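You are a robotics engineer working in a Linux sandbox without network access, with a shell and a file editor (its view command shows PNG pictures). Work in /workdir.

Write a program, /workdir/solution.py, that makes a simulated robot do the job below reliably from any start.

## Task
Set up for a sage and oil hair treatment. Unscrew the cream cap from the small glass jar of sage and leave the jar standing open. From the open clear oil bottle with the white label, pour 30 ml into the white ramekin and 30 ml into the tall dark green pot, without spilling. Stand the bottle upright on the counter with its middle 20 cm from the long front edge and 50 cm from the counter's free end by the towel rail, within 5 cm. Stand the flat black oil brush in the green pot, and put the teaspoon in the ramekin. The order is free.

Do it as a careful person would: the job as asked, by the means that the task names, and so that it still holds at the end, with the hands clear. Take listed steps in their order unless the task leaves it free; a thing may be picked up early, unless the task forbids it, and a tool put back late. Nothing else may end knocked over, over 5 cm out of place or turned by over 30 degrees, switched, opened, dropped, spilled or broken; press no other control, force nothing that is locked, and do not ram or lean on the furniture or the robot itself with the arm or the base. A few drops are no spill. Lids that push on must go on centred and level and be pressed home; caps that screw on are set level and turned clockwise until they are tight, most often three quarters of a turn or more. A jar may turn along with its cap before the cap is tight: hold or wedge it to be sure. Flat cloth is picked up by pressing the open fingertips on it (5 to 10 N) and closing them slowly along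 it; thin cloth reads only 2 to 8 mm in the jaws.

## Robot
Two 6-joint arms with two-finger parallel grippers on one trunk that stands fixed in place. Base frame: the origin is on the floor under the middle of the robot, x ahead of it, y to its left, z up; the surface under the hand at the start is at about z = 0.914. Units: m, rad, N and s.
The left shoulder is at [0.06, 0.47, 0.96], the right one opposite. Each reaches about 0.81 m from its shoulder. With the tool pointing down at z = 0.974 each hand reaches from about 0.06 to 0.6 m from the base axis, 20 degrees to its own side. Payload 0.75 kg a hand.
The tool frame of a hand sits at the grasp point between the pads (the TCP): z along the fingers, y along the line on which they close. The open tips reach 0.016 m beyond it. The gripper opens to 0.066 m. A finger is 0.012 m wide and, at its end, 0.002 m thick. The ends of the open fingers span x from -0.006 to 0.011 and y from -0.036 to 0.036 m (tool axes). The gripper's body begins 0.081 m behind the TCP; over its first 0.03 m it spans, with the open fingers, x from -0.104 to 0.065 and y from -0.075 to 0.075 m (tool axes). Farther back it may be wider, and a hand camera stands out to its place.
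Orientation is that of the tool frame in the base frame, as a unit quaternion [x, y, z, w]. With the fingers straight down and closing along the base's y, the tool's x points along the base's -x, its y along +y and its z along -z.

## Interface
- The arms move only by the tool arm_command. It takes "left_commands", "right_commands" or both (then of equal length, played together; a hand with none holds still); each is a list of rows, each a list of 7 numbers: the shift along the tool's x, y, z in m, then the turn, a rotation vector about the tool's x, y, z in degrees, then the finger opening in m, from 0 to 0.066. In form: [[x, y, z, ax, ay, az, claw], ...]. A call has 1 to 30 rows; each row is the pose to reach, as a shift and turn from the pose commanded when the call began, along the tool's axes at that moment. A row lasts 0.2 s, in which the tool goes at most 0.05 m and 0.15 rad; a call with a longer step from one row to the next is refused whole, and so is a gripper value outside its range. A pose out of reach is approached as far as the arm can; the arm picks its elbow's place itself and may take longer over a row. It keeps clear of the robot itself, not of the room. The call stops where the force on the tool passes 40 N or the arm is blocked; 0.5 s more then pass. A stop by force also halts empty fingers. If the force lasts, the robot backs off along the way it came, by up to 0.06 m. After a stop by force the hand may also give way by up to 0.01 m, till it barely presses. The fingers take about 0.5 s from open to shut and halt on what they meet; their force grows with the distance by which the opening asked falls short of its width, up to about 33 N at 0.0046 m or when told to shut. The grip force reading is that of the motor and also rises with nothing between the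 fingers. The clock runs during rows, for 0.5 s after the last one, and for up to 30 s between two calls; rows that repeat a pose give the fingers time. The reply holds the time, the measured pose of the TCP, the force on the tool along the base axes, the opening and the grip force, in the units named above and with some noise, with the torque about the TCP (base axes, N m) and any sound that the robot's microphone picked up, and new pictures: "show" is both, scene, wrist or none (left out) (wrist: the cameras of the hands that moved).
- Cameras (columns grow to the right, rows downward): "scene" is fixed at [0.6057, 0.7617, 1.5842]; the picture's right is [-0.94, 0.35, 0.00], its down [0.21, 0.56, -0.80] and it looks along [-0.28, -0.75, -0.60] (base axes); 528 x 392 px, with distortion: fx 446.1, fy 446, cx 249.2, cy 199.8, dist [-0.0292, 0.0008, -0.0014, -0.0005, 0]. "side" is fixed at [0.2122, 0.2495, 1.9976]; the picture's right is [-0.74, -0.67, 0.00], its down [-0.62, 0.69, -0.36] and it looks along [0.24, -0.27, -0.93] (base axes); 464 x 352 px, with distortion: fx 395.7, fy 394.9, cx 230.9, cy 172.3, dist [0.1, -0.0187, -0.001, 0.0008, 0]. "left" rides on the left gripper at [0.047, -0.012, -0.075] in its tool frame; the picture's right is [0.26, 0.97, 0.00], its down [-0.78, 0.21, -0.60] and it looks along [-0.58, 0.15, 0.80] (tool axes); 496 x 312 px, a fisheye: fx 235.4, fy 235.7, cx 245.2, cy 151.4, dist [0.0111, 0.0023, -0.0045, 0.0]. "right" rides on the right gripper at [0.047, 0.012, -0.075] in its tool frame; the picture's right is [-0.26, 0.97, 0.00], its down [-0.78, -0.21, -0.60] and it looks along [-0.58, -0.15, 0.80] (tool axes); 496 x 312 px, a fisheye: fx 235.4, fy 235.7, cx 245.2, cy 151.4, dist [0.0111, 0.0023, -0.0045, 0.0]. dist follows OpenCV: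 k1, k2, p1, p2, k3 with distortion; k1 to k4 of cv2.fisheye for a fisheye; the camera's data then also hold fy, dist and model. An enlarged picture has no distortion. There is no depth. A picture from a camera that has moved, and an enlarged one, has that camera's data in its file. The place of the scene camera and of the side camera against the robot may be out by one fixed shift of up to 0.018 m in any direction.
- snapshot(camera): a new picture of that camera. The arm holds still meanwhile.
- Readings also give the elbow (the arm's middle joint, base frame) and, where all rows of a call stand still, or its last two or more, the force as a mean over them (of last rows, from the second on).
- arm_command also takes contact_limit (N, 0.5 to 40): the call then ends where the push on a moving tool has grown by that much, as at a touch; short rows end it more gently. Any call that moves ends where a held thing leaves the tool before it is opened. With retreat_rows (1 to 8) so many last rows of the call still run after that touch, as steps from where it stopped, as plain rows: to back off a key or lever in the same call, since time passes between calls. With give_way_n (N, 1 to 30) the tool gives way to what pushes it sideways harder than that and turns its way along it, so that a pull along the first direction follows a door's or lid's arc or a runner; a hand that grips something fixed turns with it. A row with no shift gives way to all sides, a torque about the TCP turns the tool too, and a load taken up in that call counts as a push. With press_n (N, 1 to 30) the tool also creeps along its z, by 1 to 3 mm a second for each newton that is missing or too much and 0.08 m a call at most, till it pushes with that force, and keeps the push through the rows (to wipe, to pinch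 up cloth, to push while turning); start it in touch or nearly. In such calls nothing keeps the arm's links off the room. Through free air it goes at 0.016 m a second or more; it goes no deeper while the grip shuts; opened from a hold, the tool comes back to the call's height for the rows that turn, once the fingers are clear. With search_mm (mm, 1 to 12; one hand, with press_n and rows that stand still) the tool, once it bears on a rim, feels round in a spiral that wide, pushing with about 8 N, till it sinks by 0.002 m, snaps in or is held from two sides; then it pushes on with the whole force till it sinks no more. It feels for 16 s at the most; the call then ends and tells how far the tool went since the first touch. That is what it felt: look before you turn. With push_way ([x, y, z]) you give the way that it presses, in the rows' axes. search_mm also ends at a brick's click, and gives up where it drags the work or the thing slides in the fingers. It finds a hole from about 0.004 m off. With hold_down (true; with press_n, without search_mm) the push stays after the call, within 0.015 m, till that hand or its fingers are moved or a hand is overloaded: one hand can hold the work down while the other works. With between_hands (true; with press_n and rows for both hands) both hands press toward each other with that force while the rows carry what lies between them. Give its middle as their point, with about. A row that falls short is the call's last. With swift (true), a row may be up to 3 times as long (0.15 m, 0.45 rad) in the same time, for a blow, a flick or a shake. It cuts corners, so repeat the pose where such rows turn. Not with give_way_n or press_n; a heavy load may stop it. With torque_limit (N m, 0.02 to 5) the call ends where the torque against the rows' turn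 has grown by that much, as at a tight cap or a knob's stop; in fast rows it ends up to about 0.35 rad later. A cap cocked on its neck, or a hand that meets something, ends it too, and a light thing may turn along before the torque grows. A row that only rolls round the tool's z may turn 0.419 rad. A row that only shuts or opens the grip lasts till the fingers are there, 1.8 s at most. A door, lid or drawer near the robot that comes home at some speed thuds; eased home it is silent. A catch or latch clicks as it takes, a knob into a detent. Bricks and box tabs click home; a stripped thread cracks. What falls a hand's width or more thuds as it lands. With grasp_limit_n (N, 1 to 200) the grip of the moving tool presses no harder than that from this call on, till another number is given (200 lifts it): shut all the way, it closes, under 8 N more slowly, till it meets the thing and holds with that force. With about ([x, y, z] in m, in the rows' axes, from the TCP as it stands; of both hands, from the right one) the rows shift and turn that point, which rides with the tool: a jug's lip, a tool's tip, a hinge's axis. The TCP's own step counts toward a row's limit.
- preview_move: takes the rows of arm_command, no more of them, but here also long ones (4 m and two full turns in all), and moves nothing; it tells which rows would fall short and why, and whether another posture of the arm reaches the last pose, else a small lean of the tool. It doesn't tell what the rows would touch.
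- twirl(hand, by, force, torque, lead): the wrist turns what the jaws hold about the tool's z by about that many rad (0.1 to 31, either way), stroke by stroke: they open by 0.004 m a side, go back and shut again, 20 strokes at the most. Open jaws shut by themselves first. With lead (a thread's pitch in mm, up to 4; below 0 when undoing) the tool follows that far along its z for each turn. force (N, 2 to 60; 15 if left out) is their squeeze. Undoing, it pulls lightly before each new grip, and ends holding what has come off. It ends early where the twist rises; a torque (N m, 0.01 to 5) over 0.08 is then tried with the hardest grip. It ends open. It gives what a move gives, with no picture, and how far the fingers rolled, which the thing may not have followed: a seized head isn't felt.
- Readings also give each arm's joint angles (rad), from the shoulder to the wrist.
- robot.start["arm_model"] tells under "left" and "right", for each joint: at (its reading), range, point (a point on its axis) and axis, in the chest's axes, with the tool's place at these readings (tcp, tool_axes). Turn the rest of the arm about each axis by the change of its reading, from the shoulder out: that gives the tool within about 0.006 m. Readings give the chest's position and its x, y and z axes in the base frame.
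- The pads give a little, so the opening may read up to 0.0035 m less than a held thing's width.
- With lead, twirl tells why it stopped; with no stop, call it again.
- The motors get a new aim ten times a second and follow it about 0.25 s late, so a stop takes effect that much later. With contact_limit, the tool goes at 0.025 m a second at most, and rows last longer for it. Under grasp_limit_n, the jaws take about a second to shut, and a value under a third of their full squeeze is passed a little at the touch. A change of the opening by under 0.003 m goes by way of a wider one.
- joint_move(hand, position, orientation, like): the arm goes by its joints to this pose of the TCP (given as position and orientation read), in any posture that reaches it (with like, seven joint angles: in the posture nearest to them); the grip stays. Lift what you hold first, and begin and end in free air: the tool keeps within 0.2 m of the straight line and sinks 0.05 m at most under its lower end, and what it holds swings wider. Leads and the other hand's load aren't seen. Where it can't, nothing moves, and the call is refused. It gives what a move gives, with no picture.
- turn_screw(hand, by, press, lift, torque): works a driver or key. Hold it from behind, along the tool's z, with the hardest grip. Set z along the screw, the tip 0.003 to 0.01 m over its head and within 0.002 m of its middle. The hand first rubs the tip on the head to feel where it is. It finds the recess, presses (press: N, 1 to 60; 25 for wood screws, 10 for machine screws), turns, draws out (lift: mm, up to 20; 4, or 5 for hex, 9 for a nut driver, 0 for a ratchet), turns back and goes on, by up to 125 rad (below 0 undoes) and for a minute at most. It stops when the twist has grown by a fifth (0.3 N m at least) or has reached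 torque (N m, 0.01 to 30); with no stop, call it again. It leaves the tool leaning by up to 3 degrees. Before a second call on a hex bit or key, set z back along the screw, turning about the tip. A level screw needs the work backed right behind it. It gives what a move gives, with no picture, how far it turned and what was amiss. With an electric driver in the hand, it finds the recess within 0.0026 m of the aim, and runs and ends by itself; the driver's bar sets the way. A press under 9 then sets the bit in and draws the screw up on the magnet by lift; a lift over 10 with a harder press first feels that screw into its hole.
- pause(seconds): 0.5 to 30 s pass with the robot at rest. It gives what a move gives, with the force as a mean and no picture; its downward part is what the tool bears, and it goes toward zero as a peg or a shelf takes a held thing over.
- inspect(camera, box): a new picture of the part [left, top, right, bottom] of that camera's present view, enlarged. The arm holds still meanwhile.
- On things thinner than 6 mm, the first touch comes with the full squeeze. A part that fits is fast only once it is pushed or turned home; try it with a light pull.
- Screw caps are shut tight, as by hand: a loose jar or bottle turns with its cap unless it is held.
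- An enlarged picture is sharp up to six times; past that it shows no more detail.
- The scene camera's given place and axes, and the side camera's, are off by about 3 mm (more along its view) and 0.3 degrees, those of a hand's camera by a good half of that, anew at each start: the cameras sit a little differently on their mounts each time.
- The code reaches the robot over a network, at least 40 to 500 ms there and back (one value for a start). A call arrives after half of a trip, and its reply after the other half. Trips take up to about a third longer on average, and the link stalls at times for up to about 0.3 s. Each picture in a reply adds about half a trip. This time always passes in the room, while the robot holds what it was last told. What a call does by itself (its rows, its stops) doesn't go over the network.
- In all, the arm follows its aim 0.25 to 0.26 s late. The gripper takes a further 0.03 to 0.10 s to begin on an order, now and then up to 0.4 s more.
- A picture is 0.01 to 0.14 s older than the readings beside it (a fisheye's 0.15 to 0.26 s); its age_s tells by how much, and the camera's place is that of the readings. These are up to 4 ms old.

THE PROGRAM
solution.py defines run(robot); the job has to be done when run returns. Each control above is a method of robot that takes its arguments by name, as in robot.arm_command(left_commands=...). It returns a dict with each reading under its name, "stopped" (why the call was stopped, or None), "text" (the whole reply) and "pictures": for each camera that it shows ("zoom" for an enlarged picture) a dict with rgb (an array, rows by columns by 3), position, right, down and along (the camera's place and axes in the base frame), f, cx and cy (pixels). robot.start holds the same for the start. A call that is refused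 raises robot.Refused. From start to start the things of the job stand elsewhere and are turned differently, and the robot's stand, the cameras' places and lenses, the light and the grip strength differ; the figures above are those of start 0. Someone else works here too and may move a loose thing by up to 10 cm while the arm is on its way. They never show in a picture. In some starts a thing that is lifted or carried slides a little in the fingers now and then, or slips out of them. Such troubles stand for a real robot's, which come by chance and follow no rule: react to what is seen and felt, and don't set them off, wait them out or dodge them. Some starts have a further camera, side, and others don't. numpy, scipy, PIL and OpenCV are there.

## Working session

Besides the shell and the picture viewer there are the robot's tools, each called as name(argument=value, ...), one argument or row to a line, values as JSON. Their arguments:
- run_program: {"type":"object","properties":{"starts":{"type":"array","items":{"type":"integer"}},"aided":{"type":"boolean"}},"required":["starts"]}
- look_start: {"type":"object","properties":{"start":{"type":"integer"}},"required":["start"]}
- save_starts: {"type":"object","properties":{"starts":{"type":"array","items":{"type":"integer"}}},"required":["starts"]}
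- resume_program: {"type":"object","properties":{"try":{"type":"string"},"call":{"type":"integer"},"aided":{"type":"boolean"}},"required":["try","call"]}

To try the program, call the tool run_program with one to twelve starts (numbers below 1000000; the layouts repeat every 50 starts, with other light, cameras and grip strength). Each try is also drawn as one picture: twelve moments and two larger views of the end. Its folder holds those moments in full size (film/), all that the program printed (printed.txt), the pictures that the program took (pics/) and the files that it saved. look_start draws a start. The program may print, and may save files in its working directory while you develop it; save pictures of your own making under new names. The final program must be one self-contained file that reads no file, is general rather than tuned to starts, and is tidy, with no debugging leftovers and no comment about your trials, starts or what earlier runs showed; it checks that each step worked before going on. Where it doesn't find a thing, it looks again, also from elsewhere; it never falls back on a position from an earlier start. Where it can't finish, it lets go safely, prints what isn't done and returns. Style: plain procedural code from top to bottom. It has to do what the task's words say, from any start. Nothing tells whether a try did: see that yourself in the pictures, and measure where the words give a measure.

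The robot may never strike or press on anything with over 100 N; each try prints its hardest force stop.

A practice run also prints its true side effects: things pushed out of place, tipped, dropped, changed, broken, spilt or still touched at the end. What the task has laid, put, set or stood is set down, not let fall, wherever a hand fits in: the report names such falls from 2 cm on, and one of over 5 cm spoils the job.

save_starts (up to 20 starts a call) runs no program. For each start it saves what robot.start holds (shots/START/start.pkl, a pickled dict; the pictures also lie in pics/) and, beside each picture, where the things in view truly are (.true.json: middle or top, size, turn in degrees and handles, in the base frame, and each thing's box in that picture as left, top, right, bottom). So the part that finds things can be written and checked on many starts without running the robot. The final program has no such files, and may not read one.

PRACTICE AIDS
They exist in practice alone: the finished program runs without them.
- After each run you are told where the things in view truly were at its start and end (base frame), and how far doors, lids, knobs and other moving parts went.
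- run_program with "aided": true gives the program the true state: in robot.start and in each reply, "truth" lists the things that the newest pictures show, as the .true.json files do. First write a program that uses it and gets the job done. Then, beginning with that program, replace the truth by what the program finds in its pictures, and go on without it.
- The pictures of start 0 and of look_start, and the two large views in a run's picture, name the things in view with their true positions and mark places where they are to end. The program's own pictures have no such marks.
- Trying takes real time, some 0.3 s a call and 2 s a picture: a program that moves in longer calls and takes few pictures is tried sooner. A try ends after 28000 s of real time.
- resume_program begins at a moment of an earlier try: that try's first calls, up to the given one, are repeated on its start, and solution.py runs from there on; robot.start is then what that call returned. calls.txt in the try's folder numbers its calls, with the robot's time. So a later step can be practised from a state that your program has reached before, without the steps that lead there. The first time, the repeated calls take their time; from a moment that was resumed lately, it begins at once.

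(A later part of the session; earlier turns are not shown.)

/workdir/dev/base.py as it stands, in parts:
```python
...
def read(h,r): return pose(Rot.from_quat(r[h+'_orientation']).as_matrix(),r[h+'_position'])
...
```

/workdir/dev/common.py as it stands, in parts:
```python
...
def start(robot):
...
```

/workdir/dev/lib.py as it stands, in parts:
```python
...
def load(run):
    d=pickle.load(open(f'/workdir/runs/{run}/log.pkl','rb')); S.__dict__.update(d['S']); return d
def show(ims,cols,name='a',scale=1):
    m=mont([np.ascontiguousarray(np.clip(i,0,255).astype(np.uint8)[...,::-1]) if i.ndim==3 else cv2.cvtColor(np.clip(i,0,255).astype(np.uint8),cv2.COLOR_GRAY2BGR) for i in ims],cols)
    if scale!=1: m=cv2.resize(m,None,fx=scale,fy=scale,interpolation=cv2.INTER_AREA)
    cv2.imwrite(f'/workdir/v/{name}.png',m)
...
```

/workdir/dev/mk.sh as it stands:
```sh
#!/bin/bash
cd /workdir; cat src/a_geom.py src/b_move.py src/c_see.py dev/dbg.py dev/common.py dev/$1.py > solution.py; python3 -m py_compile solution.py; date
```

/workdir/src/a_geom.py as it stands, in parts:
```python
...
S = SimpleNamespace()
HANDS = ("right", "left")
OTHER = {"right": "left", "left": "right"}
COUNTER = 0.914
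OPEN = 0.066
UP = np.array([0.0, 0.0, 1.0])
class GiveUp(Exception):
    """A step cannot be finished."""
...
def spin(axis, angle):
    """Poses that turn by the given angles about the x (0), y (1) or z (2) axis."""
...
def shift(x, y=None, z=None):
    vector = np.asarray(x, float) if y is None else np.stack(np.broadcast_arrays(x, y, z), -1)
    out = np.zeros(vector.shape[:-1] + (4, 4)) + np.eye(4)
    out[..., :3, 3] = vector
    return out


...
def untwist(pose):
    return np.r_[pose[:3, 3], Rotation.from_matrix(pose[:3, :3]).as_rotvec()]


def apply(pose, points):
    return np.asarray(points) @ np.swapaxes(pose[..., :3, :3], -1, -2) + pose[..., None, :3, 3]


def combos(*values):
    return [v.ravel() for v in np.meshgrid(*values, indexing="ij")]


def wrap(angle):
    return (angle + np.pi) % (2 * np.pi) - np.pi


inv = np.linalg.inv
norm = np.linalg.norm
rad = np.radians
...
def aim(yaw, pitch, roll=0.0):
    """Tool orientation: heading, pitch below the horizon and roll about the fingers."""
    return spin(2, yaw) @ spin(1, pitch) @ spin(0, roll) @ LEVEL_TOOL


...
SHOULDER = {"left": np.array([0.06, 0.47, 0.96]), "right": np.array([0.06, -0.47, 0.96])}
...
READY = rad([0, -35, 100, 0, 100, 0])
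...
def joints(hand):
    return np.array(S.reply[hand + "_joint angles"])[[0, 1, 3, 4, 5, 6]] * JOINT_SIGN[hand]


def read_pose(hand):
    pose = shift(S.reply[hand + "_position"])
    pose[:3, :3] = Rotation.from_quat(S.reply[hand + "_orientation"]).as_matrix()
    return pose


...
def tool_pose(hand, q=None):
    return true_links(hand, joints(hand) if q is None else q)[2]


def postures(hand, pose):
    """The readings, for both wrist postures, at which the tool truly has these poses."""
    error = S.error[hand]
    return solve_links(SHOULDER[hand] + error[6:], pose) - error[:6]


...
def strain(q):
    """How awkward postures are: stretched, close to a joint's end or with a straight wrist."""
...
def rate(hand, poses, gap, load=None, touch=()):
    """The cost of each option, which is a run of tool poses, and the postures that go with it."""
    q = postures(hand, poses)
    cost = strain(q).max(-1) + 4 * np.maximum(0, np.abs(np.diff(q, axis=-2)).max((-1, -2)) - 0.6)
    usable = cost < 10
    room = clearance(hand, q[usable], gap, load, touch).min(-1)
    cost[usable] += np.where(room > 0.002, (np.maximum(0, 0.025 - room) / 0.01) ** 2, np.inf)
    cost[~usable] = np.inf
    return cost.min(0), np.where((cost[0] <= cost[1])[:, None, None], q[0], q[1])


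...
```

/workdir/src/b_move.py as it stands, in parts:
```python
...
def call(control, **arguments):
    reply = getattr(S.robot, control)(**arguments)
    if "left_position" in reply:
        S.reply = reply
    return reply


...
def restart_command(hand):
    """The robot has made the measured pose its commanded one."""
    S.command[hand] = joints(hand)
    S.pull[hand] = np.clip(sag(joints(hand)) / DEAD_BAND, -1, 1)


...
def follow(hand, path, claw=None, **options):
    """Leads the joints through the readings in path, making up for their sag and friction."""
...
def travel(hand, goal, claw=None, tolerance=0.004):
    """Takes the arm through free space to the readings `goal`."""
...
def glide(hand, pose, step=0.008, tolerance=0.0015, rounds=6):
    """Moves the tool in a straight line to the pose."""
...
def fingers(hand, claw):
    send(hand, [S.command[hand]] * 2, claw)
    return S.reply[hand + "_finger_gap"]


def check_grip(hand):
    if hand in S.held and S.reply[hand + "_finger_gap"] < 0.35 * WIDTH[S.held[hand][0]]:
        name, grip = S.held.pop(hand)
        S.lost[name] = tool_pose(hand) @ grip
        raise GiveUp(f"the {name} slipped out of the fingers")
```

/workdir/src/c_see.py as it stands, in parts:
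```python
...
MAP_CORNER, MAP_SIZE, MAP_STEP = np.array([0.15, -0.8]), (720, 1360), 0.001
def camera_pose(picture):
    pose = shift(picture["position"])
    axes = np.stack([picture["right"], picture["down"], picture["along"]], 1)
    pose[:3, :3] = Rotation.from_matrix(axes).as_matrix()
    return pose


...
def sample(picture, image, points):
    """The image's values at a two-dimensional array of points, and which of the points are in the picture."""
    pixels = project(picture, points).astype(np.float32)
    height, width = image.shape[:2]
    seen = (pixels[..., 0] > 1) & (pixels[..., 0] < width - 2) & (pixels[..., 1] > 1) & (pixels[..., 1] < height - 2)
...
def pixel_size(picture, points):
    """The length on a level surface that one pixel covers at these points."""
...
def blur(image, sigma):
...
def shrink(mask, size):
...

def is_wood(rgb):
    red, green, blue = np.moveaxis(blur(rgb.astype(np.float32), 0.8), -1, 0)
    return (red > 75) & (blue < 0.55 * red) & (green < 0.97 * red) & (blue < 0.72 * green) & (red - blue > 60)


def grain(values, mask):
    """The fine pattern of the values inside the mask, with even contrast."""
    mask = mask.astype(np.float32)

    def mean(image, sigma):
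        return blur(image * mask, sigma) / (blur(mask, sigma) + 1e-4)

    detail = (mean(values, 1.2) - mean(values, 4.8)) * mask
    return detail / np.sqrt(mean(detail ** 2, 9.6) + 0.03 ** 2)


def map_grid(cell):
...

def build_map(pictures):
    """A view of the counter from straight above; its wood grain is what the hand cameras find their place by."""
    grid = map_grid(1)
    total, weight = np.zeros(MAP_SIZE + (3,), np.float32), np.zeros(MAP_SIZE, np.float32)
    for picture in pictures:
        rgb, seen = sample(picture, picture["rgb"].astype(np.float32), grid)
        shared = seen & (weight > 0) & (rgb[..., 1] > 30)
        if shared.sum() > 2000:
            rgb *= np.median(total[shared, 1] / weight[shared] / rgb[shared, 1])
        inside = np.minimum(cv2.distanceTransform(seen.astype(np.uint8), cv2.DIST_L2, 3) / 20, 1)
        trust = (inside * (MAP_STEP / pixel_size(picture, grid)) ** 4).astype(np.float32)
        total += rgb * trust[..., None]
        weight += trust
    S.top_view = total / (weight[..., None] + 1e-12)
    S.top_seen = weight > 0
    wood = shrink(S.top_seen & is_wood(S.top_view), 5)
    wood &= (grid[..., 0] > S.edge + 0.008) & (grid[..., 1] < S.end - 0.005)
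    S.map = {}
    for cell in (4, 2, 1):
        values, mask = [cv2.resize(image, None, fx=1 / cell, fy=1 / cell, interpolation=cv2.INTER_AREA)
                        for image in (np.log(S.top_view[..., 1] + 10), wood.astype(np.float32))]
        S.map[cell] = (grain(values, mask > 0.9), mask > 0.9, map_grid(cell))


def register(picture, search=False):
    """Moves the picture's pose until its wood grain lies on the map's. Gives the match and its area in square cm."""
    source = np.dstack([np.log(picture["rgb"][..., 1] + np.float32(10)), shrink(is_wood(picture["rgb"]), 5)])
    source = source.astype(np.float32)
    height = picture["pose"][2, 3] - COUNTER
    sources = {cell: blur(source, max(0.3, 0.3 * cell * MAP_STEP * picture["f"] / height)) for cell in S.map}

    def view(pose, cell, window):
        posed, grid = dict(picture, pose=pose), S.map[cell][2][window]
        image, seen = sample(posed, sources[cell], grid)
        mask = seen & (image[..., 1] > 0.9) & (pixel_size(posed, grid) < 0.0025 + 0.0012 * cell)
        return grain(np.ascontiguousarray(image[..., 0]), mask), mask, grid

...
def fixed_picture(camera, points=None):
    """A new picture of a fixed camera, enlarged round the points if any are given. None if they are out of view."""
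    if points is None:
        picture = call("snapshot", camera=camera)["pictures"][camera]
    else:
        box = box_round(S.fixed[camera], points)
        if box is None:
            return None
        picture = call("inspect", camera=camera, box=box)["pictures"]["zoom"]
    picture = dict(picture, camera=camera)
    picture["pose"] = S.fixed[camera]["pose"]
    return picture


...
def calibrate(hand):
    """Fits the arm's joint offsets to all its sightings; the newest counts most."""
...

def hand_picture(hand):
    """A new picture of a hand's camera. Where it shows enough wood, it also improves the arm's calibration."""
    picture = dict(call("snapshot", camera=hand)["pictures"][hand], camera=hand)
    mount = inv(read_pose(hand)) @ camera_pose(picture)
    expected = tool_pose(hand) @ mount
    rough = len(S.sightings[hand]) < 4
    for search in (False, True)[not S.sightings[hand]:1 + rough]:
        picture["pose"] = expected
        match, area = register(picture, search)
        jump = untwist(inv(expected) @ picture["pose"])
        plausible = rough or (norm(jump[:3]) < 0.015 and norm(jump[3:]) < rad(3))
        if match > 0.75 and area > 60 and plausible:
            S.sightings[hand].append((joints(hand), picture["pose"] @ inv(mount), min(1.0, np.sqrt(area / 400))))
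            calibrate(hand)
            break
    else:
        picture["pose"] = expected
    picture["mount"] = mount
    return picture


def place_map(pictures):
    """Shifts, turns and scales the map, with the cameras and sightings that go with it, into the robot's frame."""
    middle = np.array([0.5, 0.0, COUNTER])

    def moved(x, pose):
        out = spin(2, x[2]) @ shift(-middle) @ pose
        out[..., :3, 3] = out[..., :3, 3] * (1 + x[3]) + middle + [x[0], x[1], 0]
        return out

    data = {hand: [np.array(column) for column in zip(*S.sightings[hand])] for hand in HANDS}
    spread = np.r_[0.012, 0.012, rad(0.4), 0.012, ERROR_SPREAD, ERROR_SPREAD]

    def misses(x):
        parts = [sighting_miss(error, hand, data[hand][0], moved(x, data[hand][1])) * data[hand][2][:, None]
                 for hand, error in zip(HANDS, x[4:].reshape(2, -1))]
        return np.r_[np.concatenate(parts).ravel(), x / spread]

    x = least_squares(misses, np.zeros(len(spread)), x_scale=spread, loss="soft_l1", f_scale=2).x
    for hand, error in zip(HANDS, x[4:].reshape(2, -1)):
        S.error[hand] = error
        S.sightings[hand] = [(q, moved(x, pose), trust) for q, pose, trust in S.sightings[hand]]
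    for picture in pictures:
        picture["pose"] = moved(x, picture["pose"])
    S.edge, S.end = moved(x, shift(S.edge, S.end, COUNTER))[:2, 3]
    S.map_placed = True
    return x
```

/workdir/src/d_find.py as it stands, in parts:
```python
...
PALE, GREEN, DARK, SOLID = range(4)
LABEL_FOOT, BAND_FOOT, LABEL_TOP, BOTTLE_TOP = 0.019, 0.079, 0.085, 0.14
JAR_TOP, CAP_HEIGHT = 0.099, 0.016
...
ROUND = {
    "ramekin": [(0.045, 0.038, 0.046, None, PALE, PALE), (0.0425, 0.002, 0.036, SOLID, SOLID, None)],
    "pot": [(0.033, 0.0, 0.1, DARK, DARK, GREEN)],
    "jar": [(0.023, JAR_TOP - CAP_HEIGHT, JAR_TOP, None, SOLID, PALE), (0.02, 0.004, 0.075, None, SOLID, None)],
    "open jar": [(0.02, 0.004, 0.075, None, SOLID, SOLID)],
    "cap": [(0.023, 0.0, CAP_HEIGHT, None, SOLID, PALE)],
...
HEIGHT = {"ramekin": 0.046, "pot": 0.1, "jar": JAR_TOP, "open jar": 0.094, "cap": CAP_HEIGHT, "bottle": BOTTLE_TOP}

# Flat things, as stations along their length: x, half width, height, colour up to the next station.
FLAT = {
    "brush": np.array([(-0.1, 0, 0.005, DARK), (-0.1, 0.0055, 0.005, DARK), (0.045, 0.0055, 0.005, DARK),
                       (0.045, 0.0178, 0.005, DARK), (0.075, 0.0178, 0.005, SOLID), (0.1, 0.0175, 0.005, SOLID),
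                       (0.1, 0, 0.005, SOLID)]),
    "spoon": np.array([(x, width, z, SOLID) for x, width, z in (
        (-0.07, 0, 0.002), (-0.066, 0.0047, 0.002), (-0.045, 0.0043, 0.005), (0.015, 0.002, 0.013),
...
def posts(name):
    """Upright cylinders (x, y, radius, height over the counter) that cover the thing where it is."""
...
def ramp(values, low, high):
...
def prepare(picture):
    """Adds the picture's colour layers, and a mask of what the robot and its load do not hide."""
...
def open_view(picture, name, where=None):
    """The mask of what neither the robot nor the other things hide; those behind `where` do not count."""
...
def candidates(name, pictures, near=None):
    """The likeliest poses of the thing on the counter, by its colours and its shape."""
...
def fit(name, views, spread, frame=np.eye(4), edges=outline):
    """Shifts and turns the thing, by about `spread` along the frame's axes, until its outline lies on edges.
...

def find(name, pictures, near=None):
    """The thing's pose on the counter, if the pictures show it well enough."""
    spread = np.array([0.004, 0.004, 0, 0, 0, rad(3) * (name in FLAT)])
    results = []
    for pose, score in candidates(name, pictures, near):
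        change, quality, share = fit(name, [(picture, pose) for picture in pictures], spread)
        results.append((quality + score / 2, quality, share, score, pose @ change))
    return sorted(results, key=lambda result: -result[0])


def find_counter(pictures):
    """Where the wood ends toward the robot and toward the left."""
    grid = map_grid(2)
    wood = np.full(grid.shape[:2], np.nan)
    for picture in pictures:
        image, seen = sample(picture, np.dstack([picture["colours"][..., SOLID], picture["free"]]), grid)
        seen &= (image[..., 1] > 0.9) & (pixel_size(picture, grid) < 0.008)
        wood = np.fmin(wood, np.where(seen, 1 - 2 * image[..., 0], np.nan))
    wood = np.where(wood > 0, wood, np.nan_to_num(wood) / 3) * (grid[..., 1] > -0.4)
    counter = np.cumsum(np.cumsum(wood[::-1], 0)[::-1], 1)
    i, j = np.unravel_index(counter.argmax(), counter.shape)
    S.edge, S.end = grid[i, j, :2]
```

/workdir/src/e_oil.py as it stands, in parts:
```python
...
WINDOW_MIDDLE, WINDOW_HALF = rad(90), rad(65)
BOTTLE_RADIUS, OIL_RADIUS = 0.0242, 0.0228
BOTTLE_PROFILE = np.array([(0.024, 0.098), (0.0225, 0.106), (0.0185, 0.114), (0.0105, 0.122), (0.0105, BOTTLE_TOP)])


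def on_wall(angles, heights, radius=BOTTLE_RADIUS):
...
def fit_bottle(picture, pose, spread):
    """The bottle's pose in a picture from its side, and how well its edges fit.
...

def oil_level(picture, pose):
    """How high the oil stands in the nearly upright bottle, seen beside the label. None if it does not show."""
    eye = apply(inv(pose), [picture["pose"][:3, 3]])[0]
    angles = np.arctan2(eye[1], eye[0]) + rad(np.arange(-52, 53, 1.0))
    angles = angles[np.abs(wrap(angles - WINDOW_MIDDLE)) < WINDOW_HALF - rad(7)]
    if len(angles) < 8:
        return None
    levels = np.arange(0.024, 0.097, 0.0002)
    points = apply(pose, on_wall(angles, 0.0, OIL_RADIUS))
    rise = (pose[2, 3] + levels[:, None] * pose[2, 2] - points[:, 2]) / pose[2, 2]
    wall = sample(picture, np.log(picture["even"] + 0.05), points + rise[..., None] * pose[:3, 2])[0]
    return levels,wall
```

View /workdir/v/a.png

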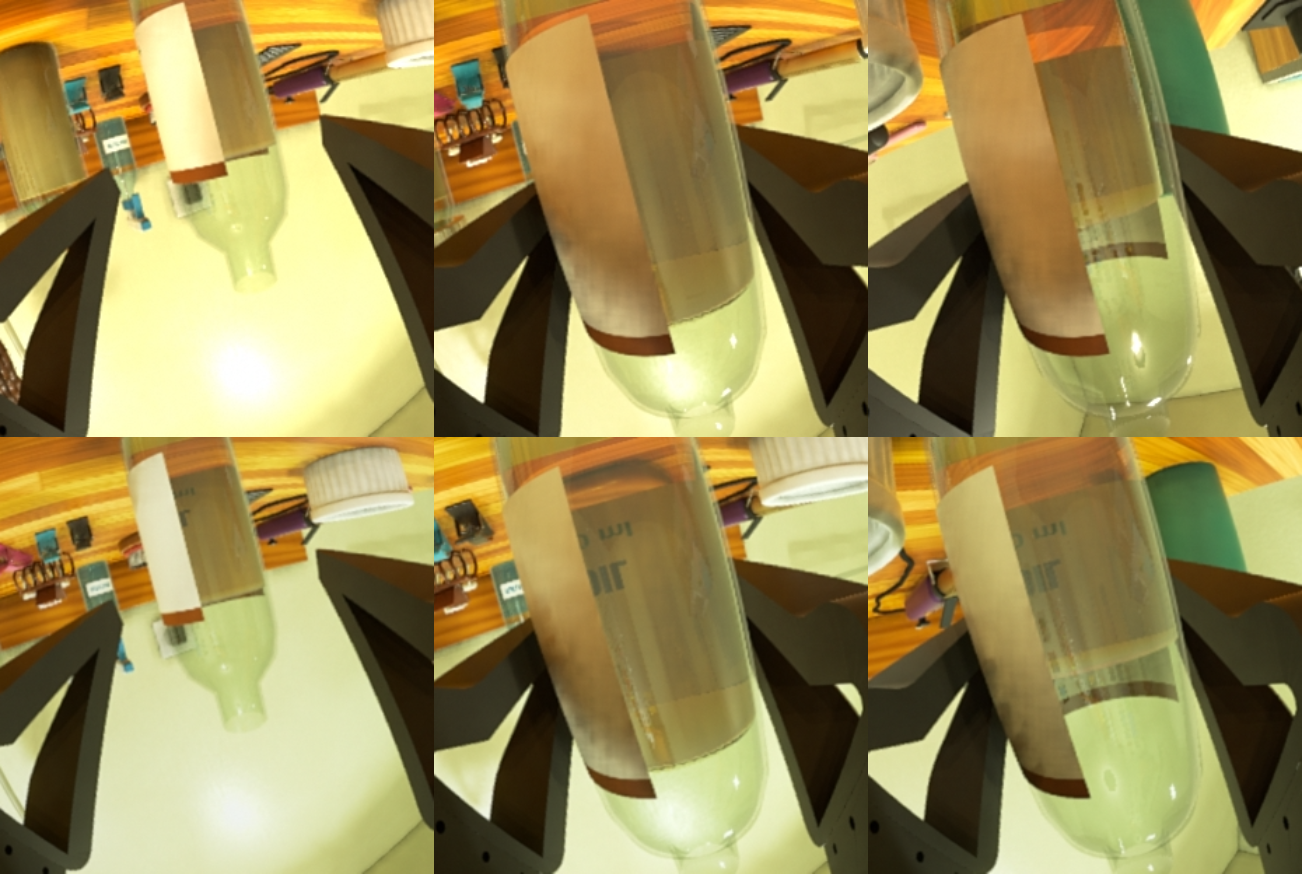

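```bash
cd /workdir; python3 - <<'EOF'
p='src/a_geom.py'; s=open(p).read()
s=s.replace('''np.abs(np.diff(q, axis=-2)).max((-1, -2)) - 0.6)
    usable''','''np.abs(np.diff(q, axis=-2)).max((-1, -2)) - 0.6)
    cost += 0.05 * np.abs(q[..., 0, :] - joints(hand)).sum(-1)
    usable''')
open(p,'w').write(s)

p='src/c_see.py'; s=open(p).read()
a=s.index('def is_wood'); b=s.index('def grain')
s=s[:a]+'''def bare_wood(picture):
    return shrink((picture["colours"][..., SOLID] < 0.5) & (open_view(picture, None) > 0.5), 5)


'''+s[b:]
a=s.index('def build_map'); b=s.index('    S.map = {}')
s=s[:a]+'''def build_map(pictures):
    """A view of the counter from straight above; its wood grain is what the hand cameras find their place by."""
    grid = map_grid(1)
    total, weight = np.zeros(MAP_SIZE, np.float32), np.zeros(MAP_SIZE, np.float32)
    for picture in pictures:
        image, seen = sample(picture, np.dstack([np.log(picture["rgb"][..., 1] + np.float32(10)), bare_wood(picture)]), grid)
        values, seen = image[..., 0], seen & (image[..., 1] > 0.9)
        shared = seen & (weight > 0)
        if shared.sum() > 2000:
            values = values + np.median(total[shared] / weight[shared] - values[shared])
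        inside = np.minimum(cv2.distanceTransform(seen.astype(np.uint8), cv2.DIST_L2, 3) / 20, 1)
        trust = (inside * (MAP_STEP / pixel_size(picture, grid)) ** 4).astype(np.float32)
        total += values * trust
        weight += trust
    wood = (weight > 0) & (grid[..., 0] > S.edge + 0.008) & (grid[..., 1] < S.end - 0.005)
'''+s[b:]
s=s.replace('(np.log(S.top_view[..., 1] + 10), wood.astype(np.float32))','(total / (weight + 1e-12), wood.astype(np.float32))')
s=s.replace('''    source = np.dstack([np.log(picture["rgb"][..., 1] + np.float32(10)), shrink(is_wood(picture["rgb"]), 5)])
    source = source.astype(np.float32)
''','''    source = np.dstack([np.log(picture["rgb"][..., 1] + np.float32(10)), bare_wood(picture)])
''')
s=s.replace('''    picture = dict(picture, camera=camera)
    picture["pose"] = S.fixed[camera]["pose"]
    return picture
''','''    return prepare(dict(picture, camera=camera, pose=S.fixed[camera]["pose"]))
''')
a=s.index('def hand_picture'); b=s.index('def place_map')
s=s[:a]+'''def hand_picture(hand):
    """A new picture of a hand's camera. Where it shows enough wood, it also improves the arm's calibration."""
    picture = dict(call("snapshot", camera=hand)["pictures"][hand], camera=hand)
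    picture["mount"] = mount = inv(read_pose(hand)) @ camera_pose(picture)
    picture["pose"] = expected = tool_pose(hand) @ mount
    prepare(picture)
    rough = len(S.sightings[hand]) < 4
    for search in (False, True)[not S.sightings[hand]:1 + rough] if expected[2, 2] < -0.2 else ():
        match, area = register(picture, search)
        jump = untwist(inv(expected) @ picture["pose"])
        plausible = rough or (norm(jump[:3]) < 0.015 and norm(jump[3:]) < rad(3))
        if match > 0.7 and area > 60 and plausible:
            S.sightings[hand].append((joints(hand), picture["pose"] @ inv(mount), min(1.0, np.sqrt(area / 400))))
            calibrate(hand)
            if not rough:
                picture["pose"] = tool_pose(hand) @ mount
            return picture
        picture["pose"] = expected
    return picture


'''+s[b:]
s=s.replace('''    S.edge, S.end = moved(x, shift(S.edge, S.end, COUNTER))[:2, 3]
    S.map_placed = True
    return x
''','''    S.map_placed = True
''')
open(p,'w').write(s)

p='src/d_find.py'; s=open(p).read()
s=s.replace('''# Flat things,''','''WIDTH = {"bottle": 0.046, "jar": 0.044, "cap": 0.044, "brush": 0.009, "spoon": 0.005}

# Flat things,''')
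a=s.index('def find(name'); b=s.index('def find_counter')
s=s[:a]+'''def refit(name, pictures, pose):
    """The pose of a thing on the counter that is close to this one, how well it fits and how much of it shows."""
    spread = np.array([0.004, 0.004, 0, 0, 0, rad(3) * (name in FLAT)])
    change, quality, share = fit(name, [(picture, pose) for picture in pictures], spread)
    return pose @ change, quality, share


def find(name, pictures, near=None):
    """The thing's pose on the counter, or None if the pictures do not show it well enough."""
    best, found = 0, None
    for pose, score in candidates(name, pictures, near):
        pose, quality, share = refit(name, pictures, pose)
        if quality > CLEAR[name] and share > 0.3 and quality + score / 2 > best:
            best, found = quality + score / 2, pose
    return found


'''+s[b:]
s=s.replace('''WIDTH = {"bottle"''','''CLEAR = {"ramekin": 0.55, "pot": 0.4, "jar": 0.5, "open jar": 0.5, "cap": 0.5, "bottle": 0.5, "brush": 0.5, "spoon": 0.45}
WIDTH = {"bottle"''')
open(p,'w').write(s)

p='src/e_oil.py'; s=open(p).read()
s=s.replace('''BOTTLE_PROFILE = np.array([(0.024, 0.098), (0.0225, 0.106), (0.0185, 0.114), (0.0105, 0.122), (0.0105, BOTTLE_TOP)])
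''','''BOTTLE_FLOOR, LIP_RADIUS = 0.005, 0.009
BOTTLE_INSIDE = np.array([(0.098, OIL_RADIUS), (0.106, 0.0213), (0.114, 0.0173), (0.122, 0.0093), (BOTTLE_TOP, LIP_RADIUS)])
ML_PER_METRE = 1e6 * np.pi * OIL_RADIUS ** 2
''')
a=s.index('def oil_level')
s=s[:a]+'''def turn_to_label(picture, pose):
    """The bottle's pose, turned about its axis so that the label's brown band lies where the picture shows it."""
    eye = apply(inv(pose), [picture["pose"][:3, 3]])[0]
    angles = np.arctan2(eye[1], eye[0]) + rad(np.arange(-66, 67, 2.0))
    heights = (BAND_FOOT + LABEL_TOP) / 2 + np.arange(-9, 10)[:, None] * 0.001
    green = np.log(sample(picture, picture["even"][..., 1] + 0.03, apply(pose, on_wall(angles, heights)))[0])
    band = ramp(np.minimum(green[:-12], green[12:]) - green[6:-6], 0.1, 0.6) - 0.5
    turns = rad(np.arange(0, 360, 2.0))
    covered = np.abs(wrap(angles - turns[:, None] - WINDOW_MIDDLE)) > WINDOW_HALF
    score = (band @ covered.T).max(0)
    best = np.exp(1j * turns[score > score.max() - 0.3]).mean()
    return pose @ spin(2, np.angle(best))


def window_angle(grip):
    """How far the gap in the label is from facing the hand's camera, for poses of the bottle in the tool frame."""
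    return np.abs(wrap(np.arctan2(-grip[..., 2, 1], -grip[..., 2, 0]) - WINDOW_MIDDLE))


def oil_level(picture, pose, low, high):
    """How high, from low to high, the oil stands in the nearly upright bottle. None if it does not show."""
    eye = apply(inv(pose), [picture["pose"][:3, 3]])[0]
    angles = np.arctan2(eye[1], eye[0]) + rad(np.arange(-55, 56, 1.0))
    angles = angles[np.abs(wrap(angles - WINDOW_MIDDLE)) < WINDOW_HALF - rad(5)]
    if len(angles) < 8:
        return None
    levels = np.arange(low - 0.002, high + 0.002, 0.0002)
    points = apply(pose, on_wall(angles, 0.0, OIL_RADIUS))
    rise = (pose[2, 3] + levels[:, None] * pose[2, 2] - points[:, 2]) / pose[2, 2]
    wall = sample(picture, np.log(picture["even"] + 0.05), points + rise[..., None] * pose[:3, 2])[0]
    yellow = cv2.blur(wall[..., 1] - wall[..., 2], (3, 7))
    step = np.median(yellow[:-10] - yellow[10:], axis=1)
    return levels[5 + step.argmax()] if step.max() > 0.03 else None


def tilt_that_keeps(volume):
    """The tilt at which this many millilitres stay in the bottle, standing a little over its lip."""
    tilts = rad(np.arange(110, 50, -0.5))[:, None]
    z = np.arange(BOTTLE_FLOOR, BOTTLE_TOP, 0.0005)
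    radius = np.interp(z, *BOTTLE_INSIDE.T)
    fill = np.clip((((BOTTLE_TOP - z) * np.cos(tilts) + 0.003) / np.sin(tilts) - LIP_RADIUS) / radius, -1, 1)
    kept = 1e6 * 0.0005 * (radius ** 2 * (np.arcsin(fill) + fill * np.sqrt(1 - fill ** 2) + np.pi / 2)).sum(1)
    return np.interp(volume, kept, tilts[:, 0])
'''
open(p,'w').write(s)
EOF
cat > src/f_look.py <<'EOF'


# ---------------------------------------------------------------- keeping track of the things

THINGS = ("pot", "ramekin", "jar", "bottle", "brush", "spoon")
OUTWARD = {"left": 1, "right": -1}

# Where a hand's camera overlooks the counter: x, y (outward), z, heading from straight out of the shoulder, pitch, roll.
LOOKOUTS = ((0.33, 0.22, 1.12, 0, 90, 0), (0.43, 0.22, 1.12, 0, 78, 90), (0.42, 0.12, 1.12, 0, 65, 0),
            (0.48, 0.08, 1.16, -30, 30, -90), (0.45, 0.16, 1.16, 30, 30, 90), (0.4, 0.16, 1.16, 0, 45, 150))


def heading(hand, point):
    return np.arctan2(point[..., 1] - SHOULDER[hand][1], point[..., 0] - SHOULDER[hand][0])


def overlook(hand, lookouts):
    """Pictures of the counter from the hand's camera."""
    pictures, side = [], OUTWARD[hand]
    for x, y, z, yaw, pitch, roll in lookouts:
        point = np.array([x, side * y, z])
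        options = postures(hand, shift(point) @ aim(heading(hand, point) + side * rad(yaw), rad(pitch), -side * rad(roll)))
        if np.isfinite(strain(options).min()):
            travel(hand, options[strain(options).argmin()], tolerance=0.05)
            pictures.append(hand_picture(hand))
    park(hand)
    return pictures


def park(hand):
    if np.abs(joints(hand) - READY).max() > rad(8):
        travel(hand, READY, OPEN, tolerance=0.05)


def survey():
    """Maps the counter, calibrates both arms on the map and finds the things."""
    S.fixed = {camera: prepare(dict(picture, camera=camera, pose=camera_pose(picture)))
               for camera, picture in S.robot.start["pictures"].items() if camera not in HANDS}
    main = "side" if "side" in S.fixed else "scene"
    find_counter(list(S.fixed.values()))
    tiles = [fixed_picture(main, [(x + dx, y + dy, COUNTER) for dx in (-0.13, 0.13) for dy in (-0.17, 0.17)])
             for x in (0.37, 0.62) for y in (-0.42, -0.1, 0.22)]
    tiles = [tile for tile in tiles if tile] + [S.fixed[main]]
    build_map(tiles)
    for camera, picture in S.fixed.items():
        pose = picture["pose"]
        if camera != main and register(picture)[0] < 0.6:
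            picture["pose"] = pose
    views = [picture for hand in HANDS for picture in overlook(hand, LOOKOUTS)]
    if min(len(S.sightings[hand]) for hand in HANDS) < 3:
        raise GiveUp("the hand cameras cannot find their place on the counter")
    place_map(tiles[:-1] + list(S.fixed.values()) + views)
    find_counter(list(S.fixed.values()) + views)
    pictures = [fixed_picture(camera) for camera in S.fixed] + [view for view in views if view["pose"][2, 2] < -0.6]
    for name in THINGS:
        pose = find(name, pictures)
        if pose is not None:
            S.place[name] = pose
    build_map(tiles)


def track(name, pictures):
    """Finds the thing at or near its last place. Tells whether the pictures show it."""
    pose, quality, share = refit(name, pictures, S.place[name])
    if quality < CLEAR[name] + 0.15 or share < 0.3:
        pose = find(name, pictures, S.place[name])
    if pose is not None:
        if name in ROUND:
            pose[:3, :3] = S.place[name][:3, :3]
        if norm(pose[:3, 3] - S.place[name][:3, 3]) > 0.015 and name == "bottle":
            S.label_known = False
        S.place[name] = pose
    return pose is not None


def look_over():
    """Checks with the fixed cameras that the things which they can see have not been moved."""
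    pictures = [fixed_picture(camera) for camera in S.fixed]
    for name in set(S.place) - S.stowed:
        known = S.place[name]
        if refit(name, pictures, known)[2] > 0.5 and track(name, pictures):
            if norm(S.place[name][:3, 3] - known[:3, 3]) < 0.012:
                S.place[name] = known
    return pictures


def close_ups(name):
    corners = apply(shift(S.place[name][:3, 3]), np.array(combos([-0.12, 0.12], [-0.12, 0.12], [0, 0.1])).T)
    return [picture for picture in (fixed_picture(camera, corners) for camera in S.fixed) if picture]


def search(name):
    """Looks for a thing whose place is not known, from the fixed cameras and then from both hands."""
    near = S.lost.get(name)
    pictures = [fixed_picture(camera) for camera in S.fixed]
    for hand in [hand for hand in HANDS if hand not in S.held] + [None]:
        pose = find(name, pictures, near)
        if pose is None and hand is None:
            pose = find(name, pictures)
        if pose is not None:
            S.place[name] = pose
            S.label_known &= name != "bottle"
            return
        if hand:
            pictures += overlook(hand, LOOKOUTS[:3])
    raise GiveUp(f"the {name} cannot be found")


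def look_at(name, hand):
    """Measures the place of the thing in front of the hand anew."""
    picture = hand_picture(hand)
    if name == "bottle" and see_bottle(picture):
        return
    pose, quality, share = refit(name, [picture], S.place[name])
    if name != "bottle" and quality > CLEAR[name] + 0.15 and share > 0.3:
        S.place[name] = pose
    elif not track(name, close_ups(name) + [picture] * (name != "bottle")):
        S.lost[name] = S.place.pop(name)
        raise GiveUp(f"the {name} is no longer where it was")
    elif name == "bottle":
        see_bottle(picture)


def see_bottle(picture):
    """Measures the standing bottle and its label in a picture from its side. Tells whether it is there."""
    pose = S.place["bottle"] if S.label_known else turn_to_label(picture, S.place["bottle"])
    pose, quality = fit_bottle(picture, pose, [0.003, 0.005, 0.002, 0, 0, rad(8)])
    if quality > 0.7:
        pose[2, 3] = COUNTER
        S.place["bottle"], S.label_known = pose, True
    return quality > 0.7


def look_in_hand(hand):
    """Measures how the held thing sits in the fingers."""
    check_grip(hand)
    picture = hand_picture(hand)
    name, grip = S.held[hand]
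    tool = tool_pose(hand)
    if name == "bottle":
        pose, quality = fit_bottle(picture, tool @ grip, [0.004, 0.002, 0.005, rad(0.7), rad(4), rad(6)])
    else:
        reach = 0.004 if name in FLAT else 0.002
        spread = np.array([reach, 0.0015, 0.001, 0, rad(4) * (name in FLAT), rad(0.7)])
        change, quality, _ = fit(name, [(picture, tool @ grip)], spread, inv(grip) @ shift(0, 0, 0.012))
        pose = tool @ grip @ change
    if quality > 0.65:
        S.held[hand] = (name, inv(tool) @ pose)
    return picture
EOF
cat > src/g_task.py <<'EOF'


# ---------------------------------------------------------------- picking up and putting down

OPENING = {"bottle": OPEN, "jar": OPEN, "cap": OPEN, "brush": 0.034, "spoon": 0.03}
BACK_OFF = shift(0, 0, np.array([-0.07, -0.035, 0.0]))
BOTTLE_GRASPS = shift(0, 0, 0.05) @ aim(np.arange(36) * np.pi / 18, rad(22)) @ shift(0, 0, 0.006)
JAR_GRASPS = shift(0, 0, 0.101) @ aim(np.arange(12) * np.pi / 6, np.pi / 2)


def handle_grasps(places):
    """Tool poses, in a flat thing's frame, with the fingertips on the counter at these places along its handle."""
    x, yaw, lean = combos(places, [0, np.pi], rad(np.arange(-30, 31, 10)))
    poses = shift(x, 0, 0.006 * np.abs(np.sin(lean)) - 0.001) @ aim(yaw, np.pi / 2 + lean) @ shift(0, 0, -0.016)
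    return poses, 40 * np.abs(x - places[0]) + 0.3 * yaw + 2 * lean ** 2


def reach(hand, plan, look, claw=None):
    """Goes to the start of the cheapest option of the plan and looks, until what it sees leaves the plan as it is."""
    chosen = None
    for _ in range(6):
        cost, q = plan()
        if chosen is not None:
            cost[chosen] -= 1.5
        best = cost.argmin()
        if np.isinf(cost[best]):
            raise GiveUp(f"the {hand} hand has no room or reach")
        miss = untwist(inv(tool_pose(hand)) @ tool_pose(hand, q[best, 0]))
        if best == chosen and norm(miss[:3]) < 0.018 and norm(miss[3:]) < rad(8):
            return best, q[best]
        chosen = best
        travel(hand, q[best, 0], claw)
        look()
    raise GiveUp("the things keep moving")


def grasp_poses(name, grasps):
    pose = S.place[name]
    return (pose if name in FLAT else shift(pose[:3, 3])) @ grasps


def rate_pick(hand, name, poses):
    return rate(hand, poses[:, None] @ BACK_OFF, OPENING[name], touch=(name, "counter"))


def pick(hand, name, grasps, extra=lambda poses: 0):
    """Picks the thing up with the best of the grasps and lifts it a little."""
    def plan():
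        poses = grasp_poses(name, grasps)
        cost, q = rate_pick(hand, name, poses)
        return cost + extra(poses), q

    best, _ = reach(hand, plan, lambda: look_at(name, hand), OPENING[name])
    target = grasp_poses(name, grasps)[best]
    glide(hand, target @ shift(0, 0, -0.05), tolerance=0.003)
    glide(hand, target @ shift(0, 0, -0.015))
    glide(hand, target, step=0.004, rounds=1 if name in FLAT else 4)
    grip = inv(tool_pose(hand)) @ S.place[name]
    if not 0.5 * WIDTH[name] < fingers(hand, 0) < WIDTH[name] + 0.006:
        raise GiveUp(f"the fingers missed the {name}")
    grip[1, 3] = 0
    if name in FLAT:
        grip[:3, :3] = inv(grasps[best])[:3, :3]
    S.held[hand] = (name, grip)
    del S.place[name]
    glide(hand, shift(0, 0, 0.03) @ tool_pose(hand), step=0.005, tolerance=0.005)
    look_in_hand(hand)


def rate_put(hand, load, targets, rise=0.03, touch=("counter",)):
    """The cost of lowering the load to each target from above and of drawing the open hand back."""
    tools = targets @ inv(load[1])
    cost, q = rate(hand, shift(0, 0, np.array([rise, rise / 2, 0])) @ tools[:, None], WIDTH[load[0]], load, touch)
    usable = np.isfinite(cost)
    cost[usable] += rate(hand, tools[usable, None] @ BACK_OFF[::-1], OPENING[load[0]], touch=touch)[0]
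    return cost / 2, q


def lower(hand, options, rise=0.03, into=None):
    """Lowers the load onto the best of the targets that options() gives with their costs."""
    def plan():
        targets, extra = options()
        cost, q = rate_put(hand, S.held[hand], targets, rise, ("counter", into))
        return cost + extra, q

    def look():
        look_in_hand(hand)
        if into is None:
            look_over()
        elif not track(into, close_ups(into)):
            raise GiveUp(f"the {into} is no longer where it was")

    best, _ = reach(hand, plan, look)
    target = options()[0][best] @ inv(S.held[hand][1])
    glide(hand, shift(0, 0, rise) @ target)
    glide(hand, shift(0, 0, 0.012) @ target)
    glide(hand, shift(0, 0, -0.002 * (into is None)) @ target, step=0.003, rounds=1)


def release(hand):
    name, grip = S.held.pop(hand)
    pose = tool_pose(hand) @ grip
    if name in ROUND:
        pose = shift(*pose[:2, 3], COUNTER) @ spin(2, np.arctan2(pose[1, 0], pose[0, 0]))
    S.place[name] = pose
    fingers(hand, OPENING[name])
    glide(hand, tool_pose(hand) @ BACK_OFF[0], tolerance=0.01)


def free_spots(name, step=0.03):
    """Places near the front of the counter with room for the thing."""
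    x, y = combos(S.edge + np.arange(0.06, 0.26, step), S.end - np.arange(0.08, 0.9, step))
    spots = np.stack([x, y, np.full(len(x), COUNTER)], -1)
    radius = ROUND[name][0][0] if name in ROUND else FLAT[name][-1, 0]
    others = np.array([post for other in S.place for post in posts(other)]).reshape(-1, 4)
    room = norm(spots[:, None, :2] - others[:, :2], axis=-1) - others[:, 2] - radius
    return spots[(room > 0.03).all(1)]


def upright_at(hand, spots, turns):
    """Poses of the held thing on the spots, with the hand turned by these angles from straight out of its shoulder."""
    index, turn = combos(np.arange(len(spots)), turns)
    tool = inv(S.held[hand][1])
    ahead = tool[:3, 2] - tool[:3, 0]
    yaw = heading(hand, spots[index]) + turn - np.arctan2(ahead[1], ahead[0])
    return shift(spots[index]) @ spin(2, yaw), index


def set_aside(hand):
    """Sets the held thing down on a free spot close by."""
    name = S.held[hand][0]
    spots = free_spots(name)
    away = norm(spots - tool_pose(hand)[:3, 3], axis=1)
    nearby = np.argsort(away)[:40]
    targets, index = upright_at(hand, spots[nearby], rad(np.arange(-60, 61, 30)))
    lower(hand, lambda: (targets, 4 * away[nearby][index]))
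    release(hand)


# ---------------------------------------------------------------- the oil

PORTION = 30.0
TURNS = rad(np.arange(-70, 71, 10))


def window_cost(grips):
    angle = window_angle(grips)
    return 2 * ramp(angle, rad(45), rad(100)) ** 2 + 8 * (angle > rad(100))


def hand_over(giver, taker, with_window):
    """Stands the bottle where the taker can grasp it well."""
    spots = free_spots("bottle", 0.04)
    grasps = shift(spots)[:, None] @ BOTTLE_GRASPS
    taking = rate_pick(taker, "bottle", grasps.reshape(-1, 4, 4))[0].reshape(len(spots), -1)
    targets, index = upright_at(giver, spots, TURNS)
    extra = (taking[index] + with_window * window_cost(inv(grasps)[index] @ targets[:, None])).min(1)
    extra += 2 * norm(spots[index] - tool_pose(giver)[:3, 3], axis=1)
    usable = extra < 8
    lower(giver, lambda: (targets[usable], extra[usable]))
    release(giver)
    if giver != taker:
        park(giver)


def fetch_bottle(hand, with_window):
    """Gets the bottle into this hand; with_window, so that the hand's camera sees the oil beside the label."""
    def extra(poses):
        return with_window * S.label_known * window_cost(inv(poses) @ S.place["bottle"])

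    for _ in range(6):
        if hand in S.held and not (with_window and window_angle(S.held[hand][1]) > rad(106)):
            return
        if S.held:
            hand_over(next(iter(S.held)), hand, with_window)
            continue
        need("bottle")
        cost = {taker: rate_pick(taker, "bottle", grasp_poses("bottle", BOTTLE_GRASPS))[0].min() for taker in HANDS}
        if cost[hand] < cost[OTHER[hand]] + 5:
            pick(hand, "bottle", BOTTLE_GRASPS, extra)
        else:
            pick(OTHER[hand], "bottle", BOTTLE_GRASPS)
    raise GiveUp("the bottle cannot be taken as needed")


def roll_for(tool, grip, tilt, side):
    """The roll of the wrist, to this side, that gives the bottle the tilt."""
    up, axis = tool[..., 2, :3], grip[:3, 2]
    along, across = up[..., :2] @ axis[:2], up[..., 1] * axis[0] - up[..., 0] * axis[1]
    swing = np.arccos(np.clip((np.cos(tilt) - up[..., 2] * axis[2]) / np.hypot(along, across), -1, 1))
    return np.arctan2(across, along) + side * swing


def pour_options(hand, name, grip, tilt):
    """Places beside the vessel from which a roll of the wrist alone brings the bottle's mouth over it."""
    turn, side, lift = combos(TURNS, [-1, 1], [0.0, 0.015, 0.03])
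    vessel = S.place[name][:3, 3]
    ahead = inv(grip)[:3, 2]
    tools = spin(2, heading(hand, vessel) + turn - np.arctan2(ahead[1], ahead[0])) @ inv(grip)
    roll = roll_for(tools, grip, tilt, side)
    tipped = tools @ spin(2, roll) @ grip
    lip = apply(tipped, [(0, 0, BOTTLE_TOP + 0.008)])[:, 0]
    tools = shift(vessel + np.outer(HEIGHT[name] + 0.036 + lift, UP) - lip) @ tools
    runs = tools[:, None] @ spin(2, np.outer(roll, np.linspace(0, 1.03, 7)))
    cost, q = rate(hand, runs, WIDTH["bottle"], ("bottle", grip))
    return cost + 100 * lift, q


def pouring_hand(name):
    grip = inv(BOTTLE_GRASPS[0])
    cost = {hand: pour_options(hand, name, grip, rad(90))[0].min() for hand in HANDS}
    return min(HANDS, key=lambda hand: cost[hand] + 3 * (hand != next(iter(S.held), "right")))


def bottle_tilt(hand):
    return np.arccos((tool_pose(hand) @ S.held[hand][1])[2, 2])


def tip(hand, tilt, side):
    """Rolls the bottle to the tilt, lets the oil run and rolls it back. Gives the tilt that it had."""
    def roll_by(angle, speed):
        steps = np.linspace(0, angle, int(abs(angle) / rad(speed) / 0.2) + 2)[1:]
        follow(hand, list(joints(hand) + np.outer(steps, np.eye(6)[5])))
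        check_grip(hand)

    upright = joints(hand)[5]
    for short, speed in ((rad(9), 35), (rad(1.5), 10), (0, 5)):
        tool = tool_pose(hand) @ spin(2, upright - joints(hand)[5])
        roll_by(upright + roll_for(tool, S.held[hand][1], tilt - short, side) - joints(hand)[5], speed)
    call("pause", seconds=5)
    reached = bottle_tilt(hand)
    roll_by(upright - joints(hand)[5], 40)
    call("pause", seconds=1)
    return reached


def pour(name):
    """Pours the portion in a few goes, reading the level in the bottle after each."""
    need(name)
    hand = pouring_hand(name)
    fetch_bottle(hand, True)
    if S.level is None:
        S.level = oil_level(look_in_hand(hand), tool_pose(hand) @ S.held[hand][1], 0.066, 0.092)
    if S.level is None:
        raise GiveUp("the oil's level does not show")

    def look():
        look_in_hand(hand)
        if not track(name, close_ups(name)):
            raise GiveUp(f"the {name} is no longer where it was")

    def tilt_for(amount):
        return tilt_that_keeps((S.level - BOTTLE_FLOOR) * ML_PER_METRE - amount)

    offset, reserve = 0.0, 11.0
    for _ in range(6):
        missing = PORTION - S.poured[name]
        if missing < 2.5:
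            return
        _, q = reach(hand, lambda: pour_options(hand, name, S.held[hand][1], tilt_for(missing)), look)
        glide(hand, tool_pose(hand, q[0]), tolerance=0.002)
        amount = max(missing - reserve, missing / 3)
        reached = tip(hand, tilt_for(amount) + offset, np.sign(q[-1, 5] - q[0, 5]))
        picture = look_in_hand(hand)
        level = oil_level(picture, tool_pose(hand) @ S.held[hand][1], S.level - (amount + 14) / ML_PER_METRE, S.level + 0.002)
        gone = amount if level is None else (S.level - level) * ML_PER_METRE
        offset = reached - tilt_for(gone) if gone > 2 else offset + rad(1)
        reserve = 0.0 if gone > 2 else reserve
        S.poured[name] += gone
        S.level -= gone / ML_PER_METRE
    raise GiveUp("the oil does not run as it should")


def bottle_goal():
    return np.array([S.edge + 0.2, S.end - 0.5, COUNTER])


def stand_bottle():
    x, y = combos(*[np.arange(-2, 3) * 0.0125] * 2)
    off = np.hypot(x, y)
    spots, off = bottle_goal() + np.c_[x, y, 0 * x][off < 0.03], off[off < 0.03]

    def options():
        targets, index = upright_at(hand, spots, TURNS)
        return targets, (off[index] / 0.015) ** 2

    for _ in range(3):
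        if "bottle" in S.place and norm(S.place["bottle"][:3, 3] - bottle_goal()) < 0.035:
            return
        hand = next(iter(S.held), "right")
        if hand == "left" and (rate_put(hand, S.held[hand], options()[0])[0] + options()[1]).min() > 5:
            hand = "right"
        fetch_bottle(hand, False)
        lower(hand, options)
        release(hand)
        park(hand)
        confirm("bottle")
    raise GiveUp("the bottle does not stay at its place")


# ---------------------------------------------------------------- the spoon and the brush

def spoon_targets():
    """The bowl on the ramekin's floor near the far wall, the handle just over the rim."""
    around = spin(2, np.arange(24) * np.pi / 12)
    return shift(S.place["ramekin"][:3, 3]) @ around @ shift(0.008, 0, 0.024) @ spin(1, rad(29)) @ shift(-0.046, 0, -0.009)


def brush_targets():
    """The bristles on the pot's floor, the handle leaning toward the rim."""
    yaw, lean = combos(np.arange(24) * np.pi / 12, [1, -1])
    foot = shift(S.place["pot"][:3, 3]) @ spin(2, yaw) @ shift(0.007 * lean, 0, 0.012)
    return foot @ spin(1, np.pi / 2 - lean * rad(11)) @ shift(-0.1, 0, -0.004)


STOWING = {"spoon": ("ramekin", spoon_targets, 0.05, (-0.04, -0.05, -0.03)),
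           "brush": ("pot", brush_targets, 0.105, (-0.04, -0.055, -0.07))}


def stow(name):
    """Puts the spoon in the ramekin or the brush in the pot."""
    vessel, targets, rise, places = STOWING[name]
    need(name, vessel)
    grasps, awkward = handle_grasps(places)
    later, total = {}, {}
    for hand in HANDS:
        picking = rate_pick(hand, name, grasp_poses(name, grasps))[0]
        later[hand] = awkward + [rate_put(hand, (name, inv(grasp)), targets(), rise, ("counter", vessel, name))[0].min()
                                 if np.isfinite(cost) else np.inf for grasp, cost in zip(grasps, picking)]
        total[hand] = (picking + later[hand]).min()
    hand = min(HANDS, key=total.get)
    pick(hand, name, grasps, lambda poses: later[hand])
    lower(hand, lambda: (targets(), 0), rise, vessel)
    release(hand)
    S.stowed.add(name)
    park(hand)
    confirm(name)


# ---------------------------------------------------------------- the jar

JAR_HOLDS = shift(0, 0, 0.04) @ aim(rad(np.arange(-70, 11, 5)), 0) @ shift(0, 0, 0.004)


def rate_hold(spots):
    """The cost for the left hand of holding the jar's body, level, from beyond the counter's edge."""
    poses = (shift(spots)[:, None] @ JAR_HOLDS).reshape(-1, 1, 4, 4)
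    return rate("left", poses @ BACK_OFF, OPEN, touch=("counter", "jar", "other arm"))


def open_jar():
    """The right hand stands the jar at the front edge, the left holds it there and the right unscrews the cap."""
    need("jar")
    pick("right", "jar", JAR_GRASPS)
    x, y = combos(S.edge + np.array([0.034, 0.042]), np.arange(-0.24, 0.12, 0.02))
    spots = np.stack([x, y, np.full(len(x), COUNTER)], -1)

    def options():
        holding = rate_hold(spots)[0].reshape(len(spots), -1).min(1)
        targets, index = upright_at("right", spots, rad([-30, 0, 30]))
        return targets, (holding - 60 * (x - x[0]))[index]

    lower("right", options)
    spot = (tool_pose("right") @ S.held["right"][1])[:3, 3] * [1, 1, 0] + COUNTER * UP
    cost, q = rate_hold(spot[None])
    if np.isinf(cost.min()):
        raise GiveUp("the left hand cannot hold the jar")
    hold = tool_pose("left", q[cost.argmin(), -1])
    travel("left", q[cost.argmin(), 0], OPEN, tolerance=0.002)
    hand_picture("left")
    glide("left", hold)
    hand_picture("left")
    if not 0.033 < fingers("left", 0) < 0.046:
        raise GiveUp("the left hand missed the jar")
    before = tool_pose("right")
    for _ in range(3):
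        reply = call("twirl", hand="right", by=-12.0, force=30, torque=2.0, lead=-3.0)
        restart_command("right")
        hand_picture("right")
        if reply["right_finger_gap"] < 0.047:
            break
    else:
        raise GiveUp("the cap does not come off")
    fingers("right", 0)
    S.held["right"] = ("cap", S.held["right"][1] @ shift(0, 0, JAR_TOP - CAP_HEIGHT))
    glide("right", shift(0, 0, 0.04) @ tool_pose("right"), step=0.004, tolerance=0.005)
    S.place["open jar"] = shift(spot)
    look_in_hand("right")
    hand_picture("left")
    fingers("left", OPEN)
    glide("left", tool_pose("left") @ BACK_OFF[0], tolerance=0.01)
    park("left")
    set_aside("right")
    park("right")
    confirm("open jar")
    confirm("cap")


# ---------------------------------------------------------------- the job

def need(*names):
    for name in names:
        if name not in S.place:
            search(name)


def confirm(name):
    """Checks in close-ups that the thing is where it was put."""
    pictures = close_ups(name)
    if name not in S.stowed and not track(name, pictures):
        S.lost[name] = S.place.pop(name)
        raise GiveUp(f"the {name} is not where it was put")


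def recover():
    """Sets down what the hands hold, draws them back and looks at the counter."""
    for hand in HANDS[::-1]:
        try:
            if hand in S.held:
                set_aside(hand)
            elif np.abs(joints(hand) - READY).max() > rad(8):
                fingers(hand, min(OPEN, S.reply[hand + "_finger_gap"] + 0.025))
                if tool_pose(hand)[2, 3] < COUNTER + 0.12:
                    glide(hand, tool_pose(hand) @ BACK_OFF[0], tolerance=0.01)
            park(hand)
        except GiveUp as reason:
            print(f"The {hand} hand cannot be drawn back: {reason}.")
    look_over()


def attempt(text, step, *arguments):
    """Tries a step a few times. Tells whether it worked."""
    for _ in range(3):
        try:
            step(*arguments)
            return True
        except (GiveUp, S.robot.Refused) as reason:
            print(f"While trying to {text}: {reason}.")
            recover()
    print(f"Not done: {text}.")
    return False


def run(robot):
    vars(S).update(robot=robot, reply=robot.start, command={}, pull={}, claw={hand: OPEN for hand in HANDS},
                   error={hand: np.zeros(9) for hand in HANDS}, sightings={hand: [] for hand in HANDS},
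                   map_placed=False, place={}, held={}, lost={}, stowed=set(), label_known=False, level=None,
                   poured={"ramekin": 0.0, "pot": 0.0})
    for hand in HANDS:
        restart_command(hand)
        S.pull[hand] *= 0
    survey()
    vessels = sorted(S.poured, key=lambda name: S.place[name][1, 3] if name in S.place else 1)
    for name in vessels:
        attempt(f"pour 30 ml into the {name}", pour, name)
    attempt("stand the bottle at its place", stand_bottle)
    attempt("put the teaspoon in the ramekin", stow, "spoon")
    attempt("unscrew the jar's cap", open_jar)
    attempt("stand the brush in the pot", stow, "brush")
    recover()
EOF
```

```text
(no output)
```

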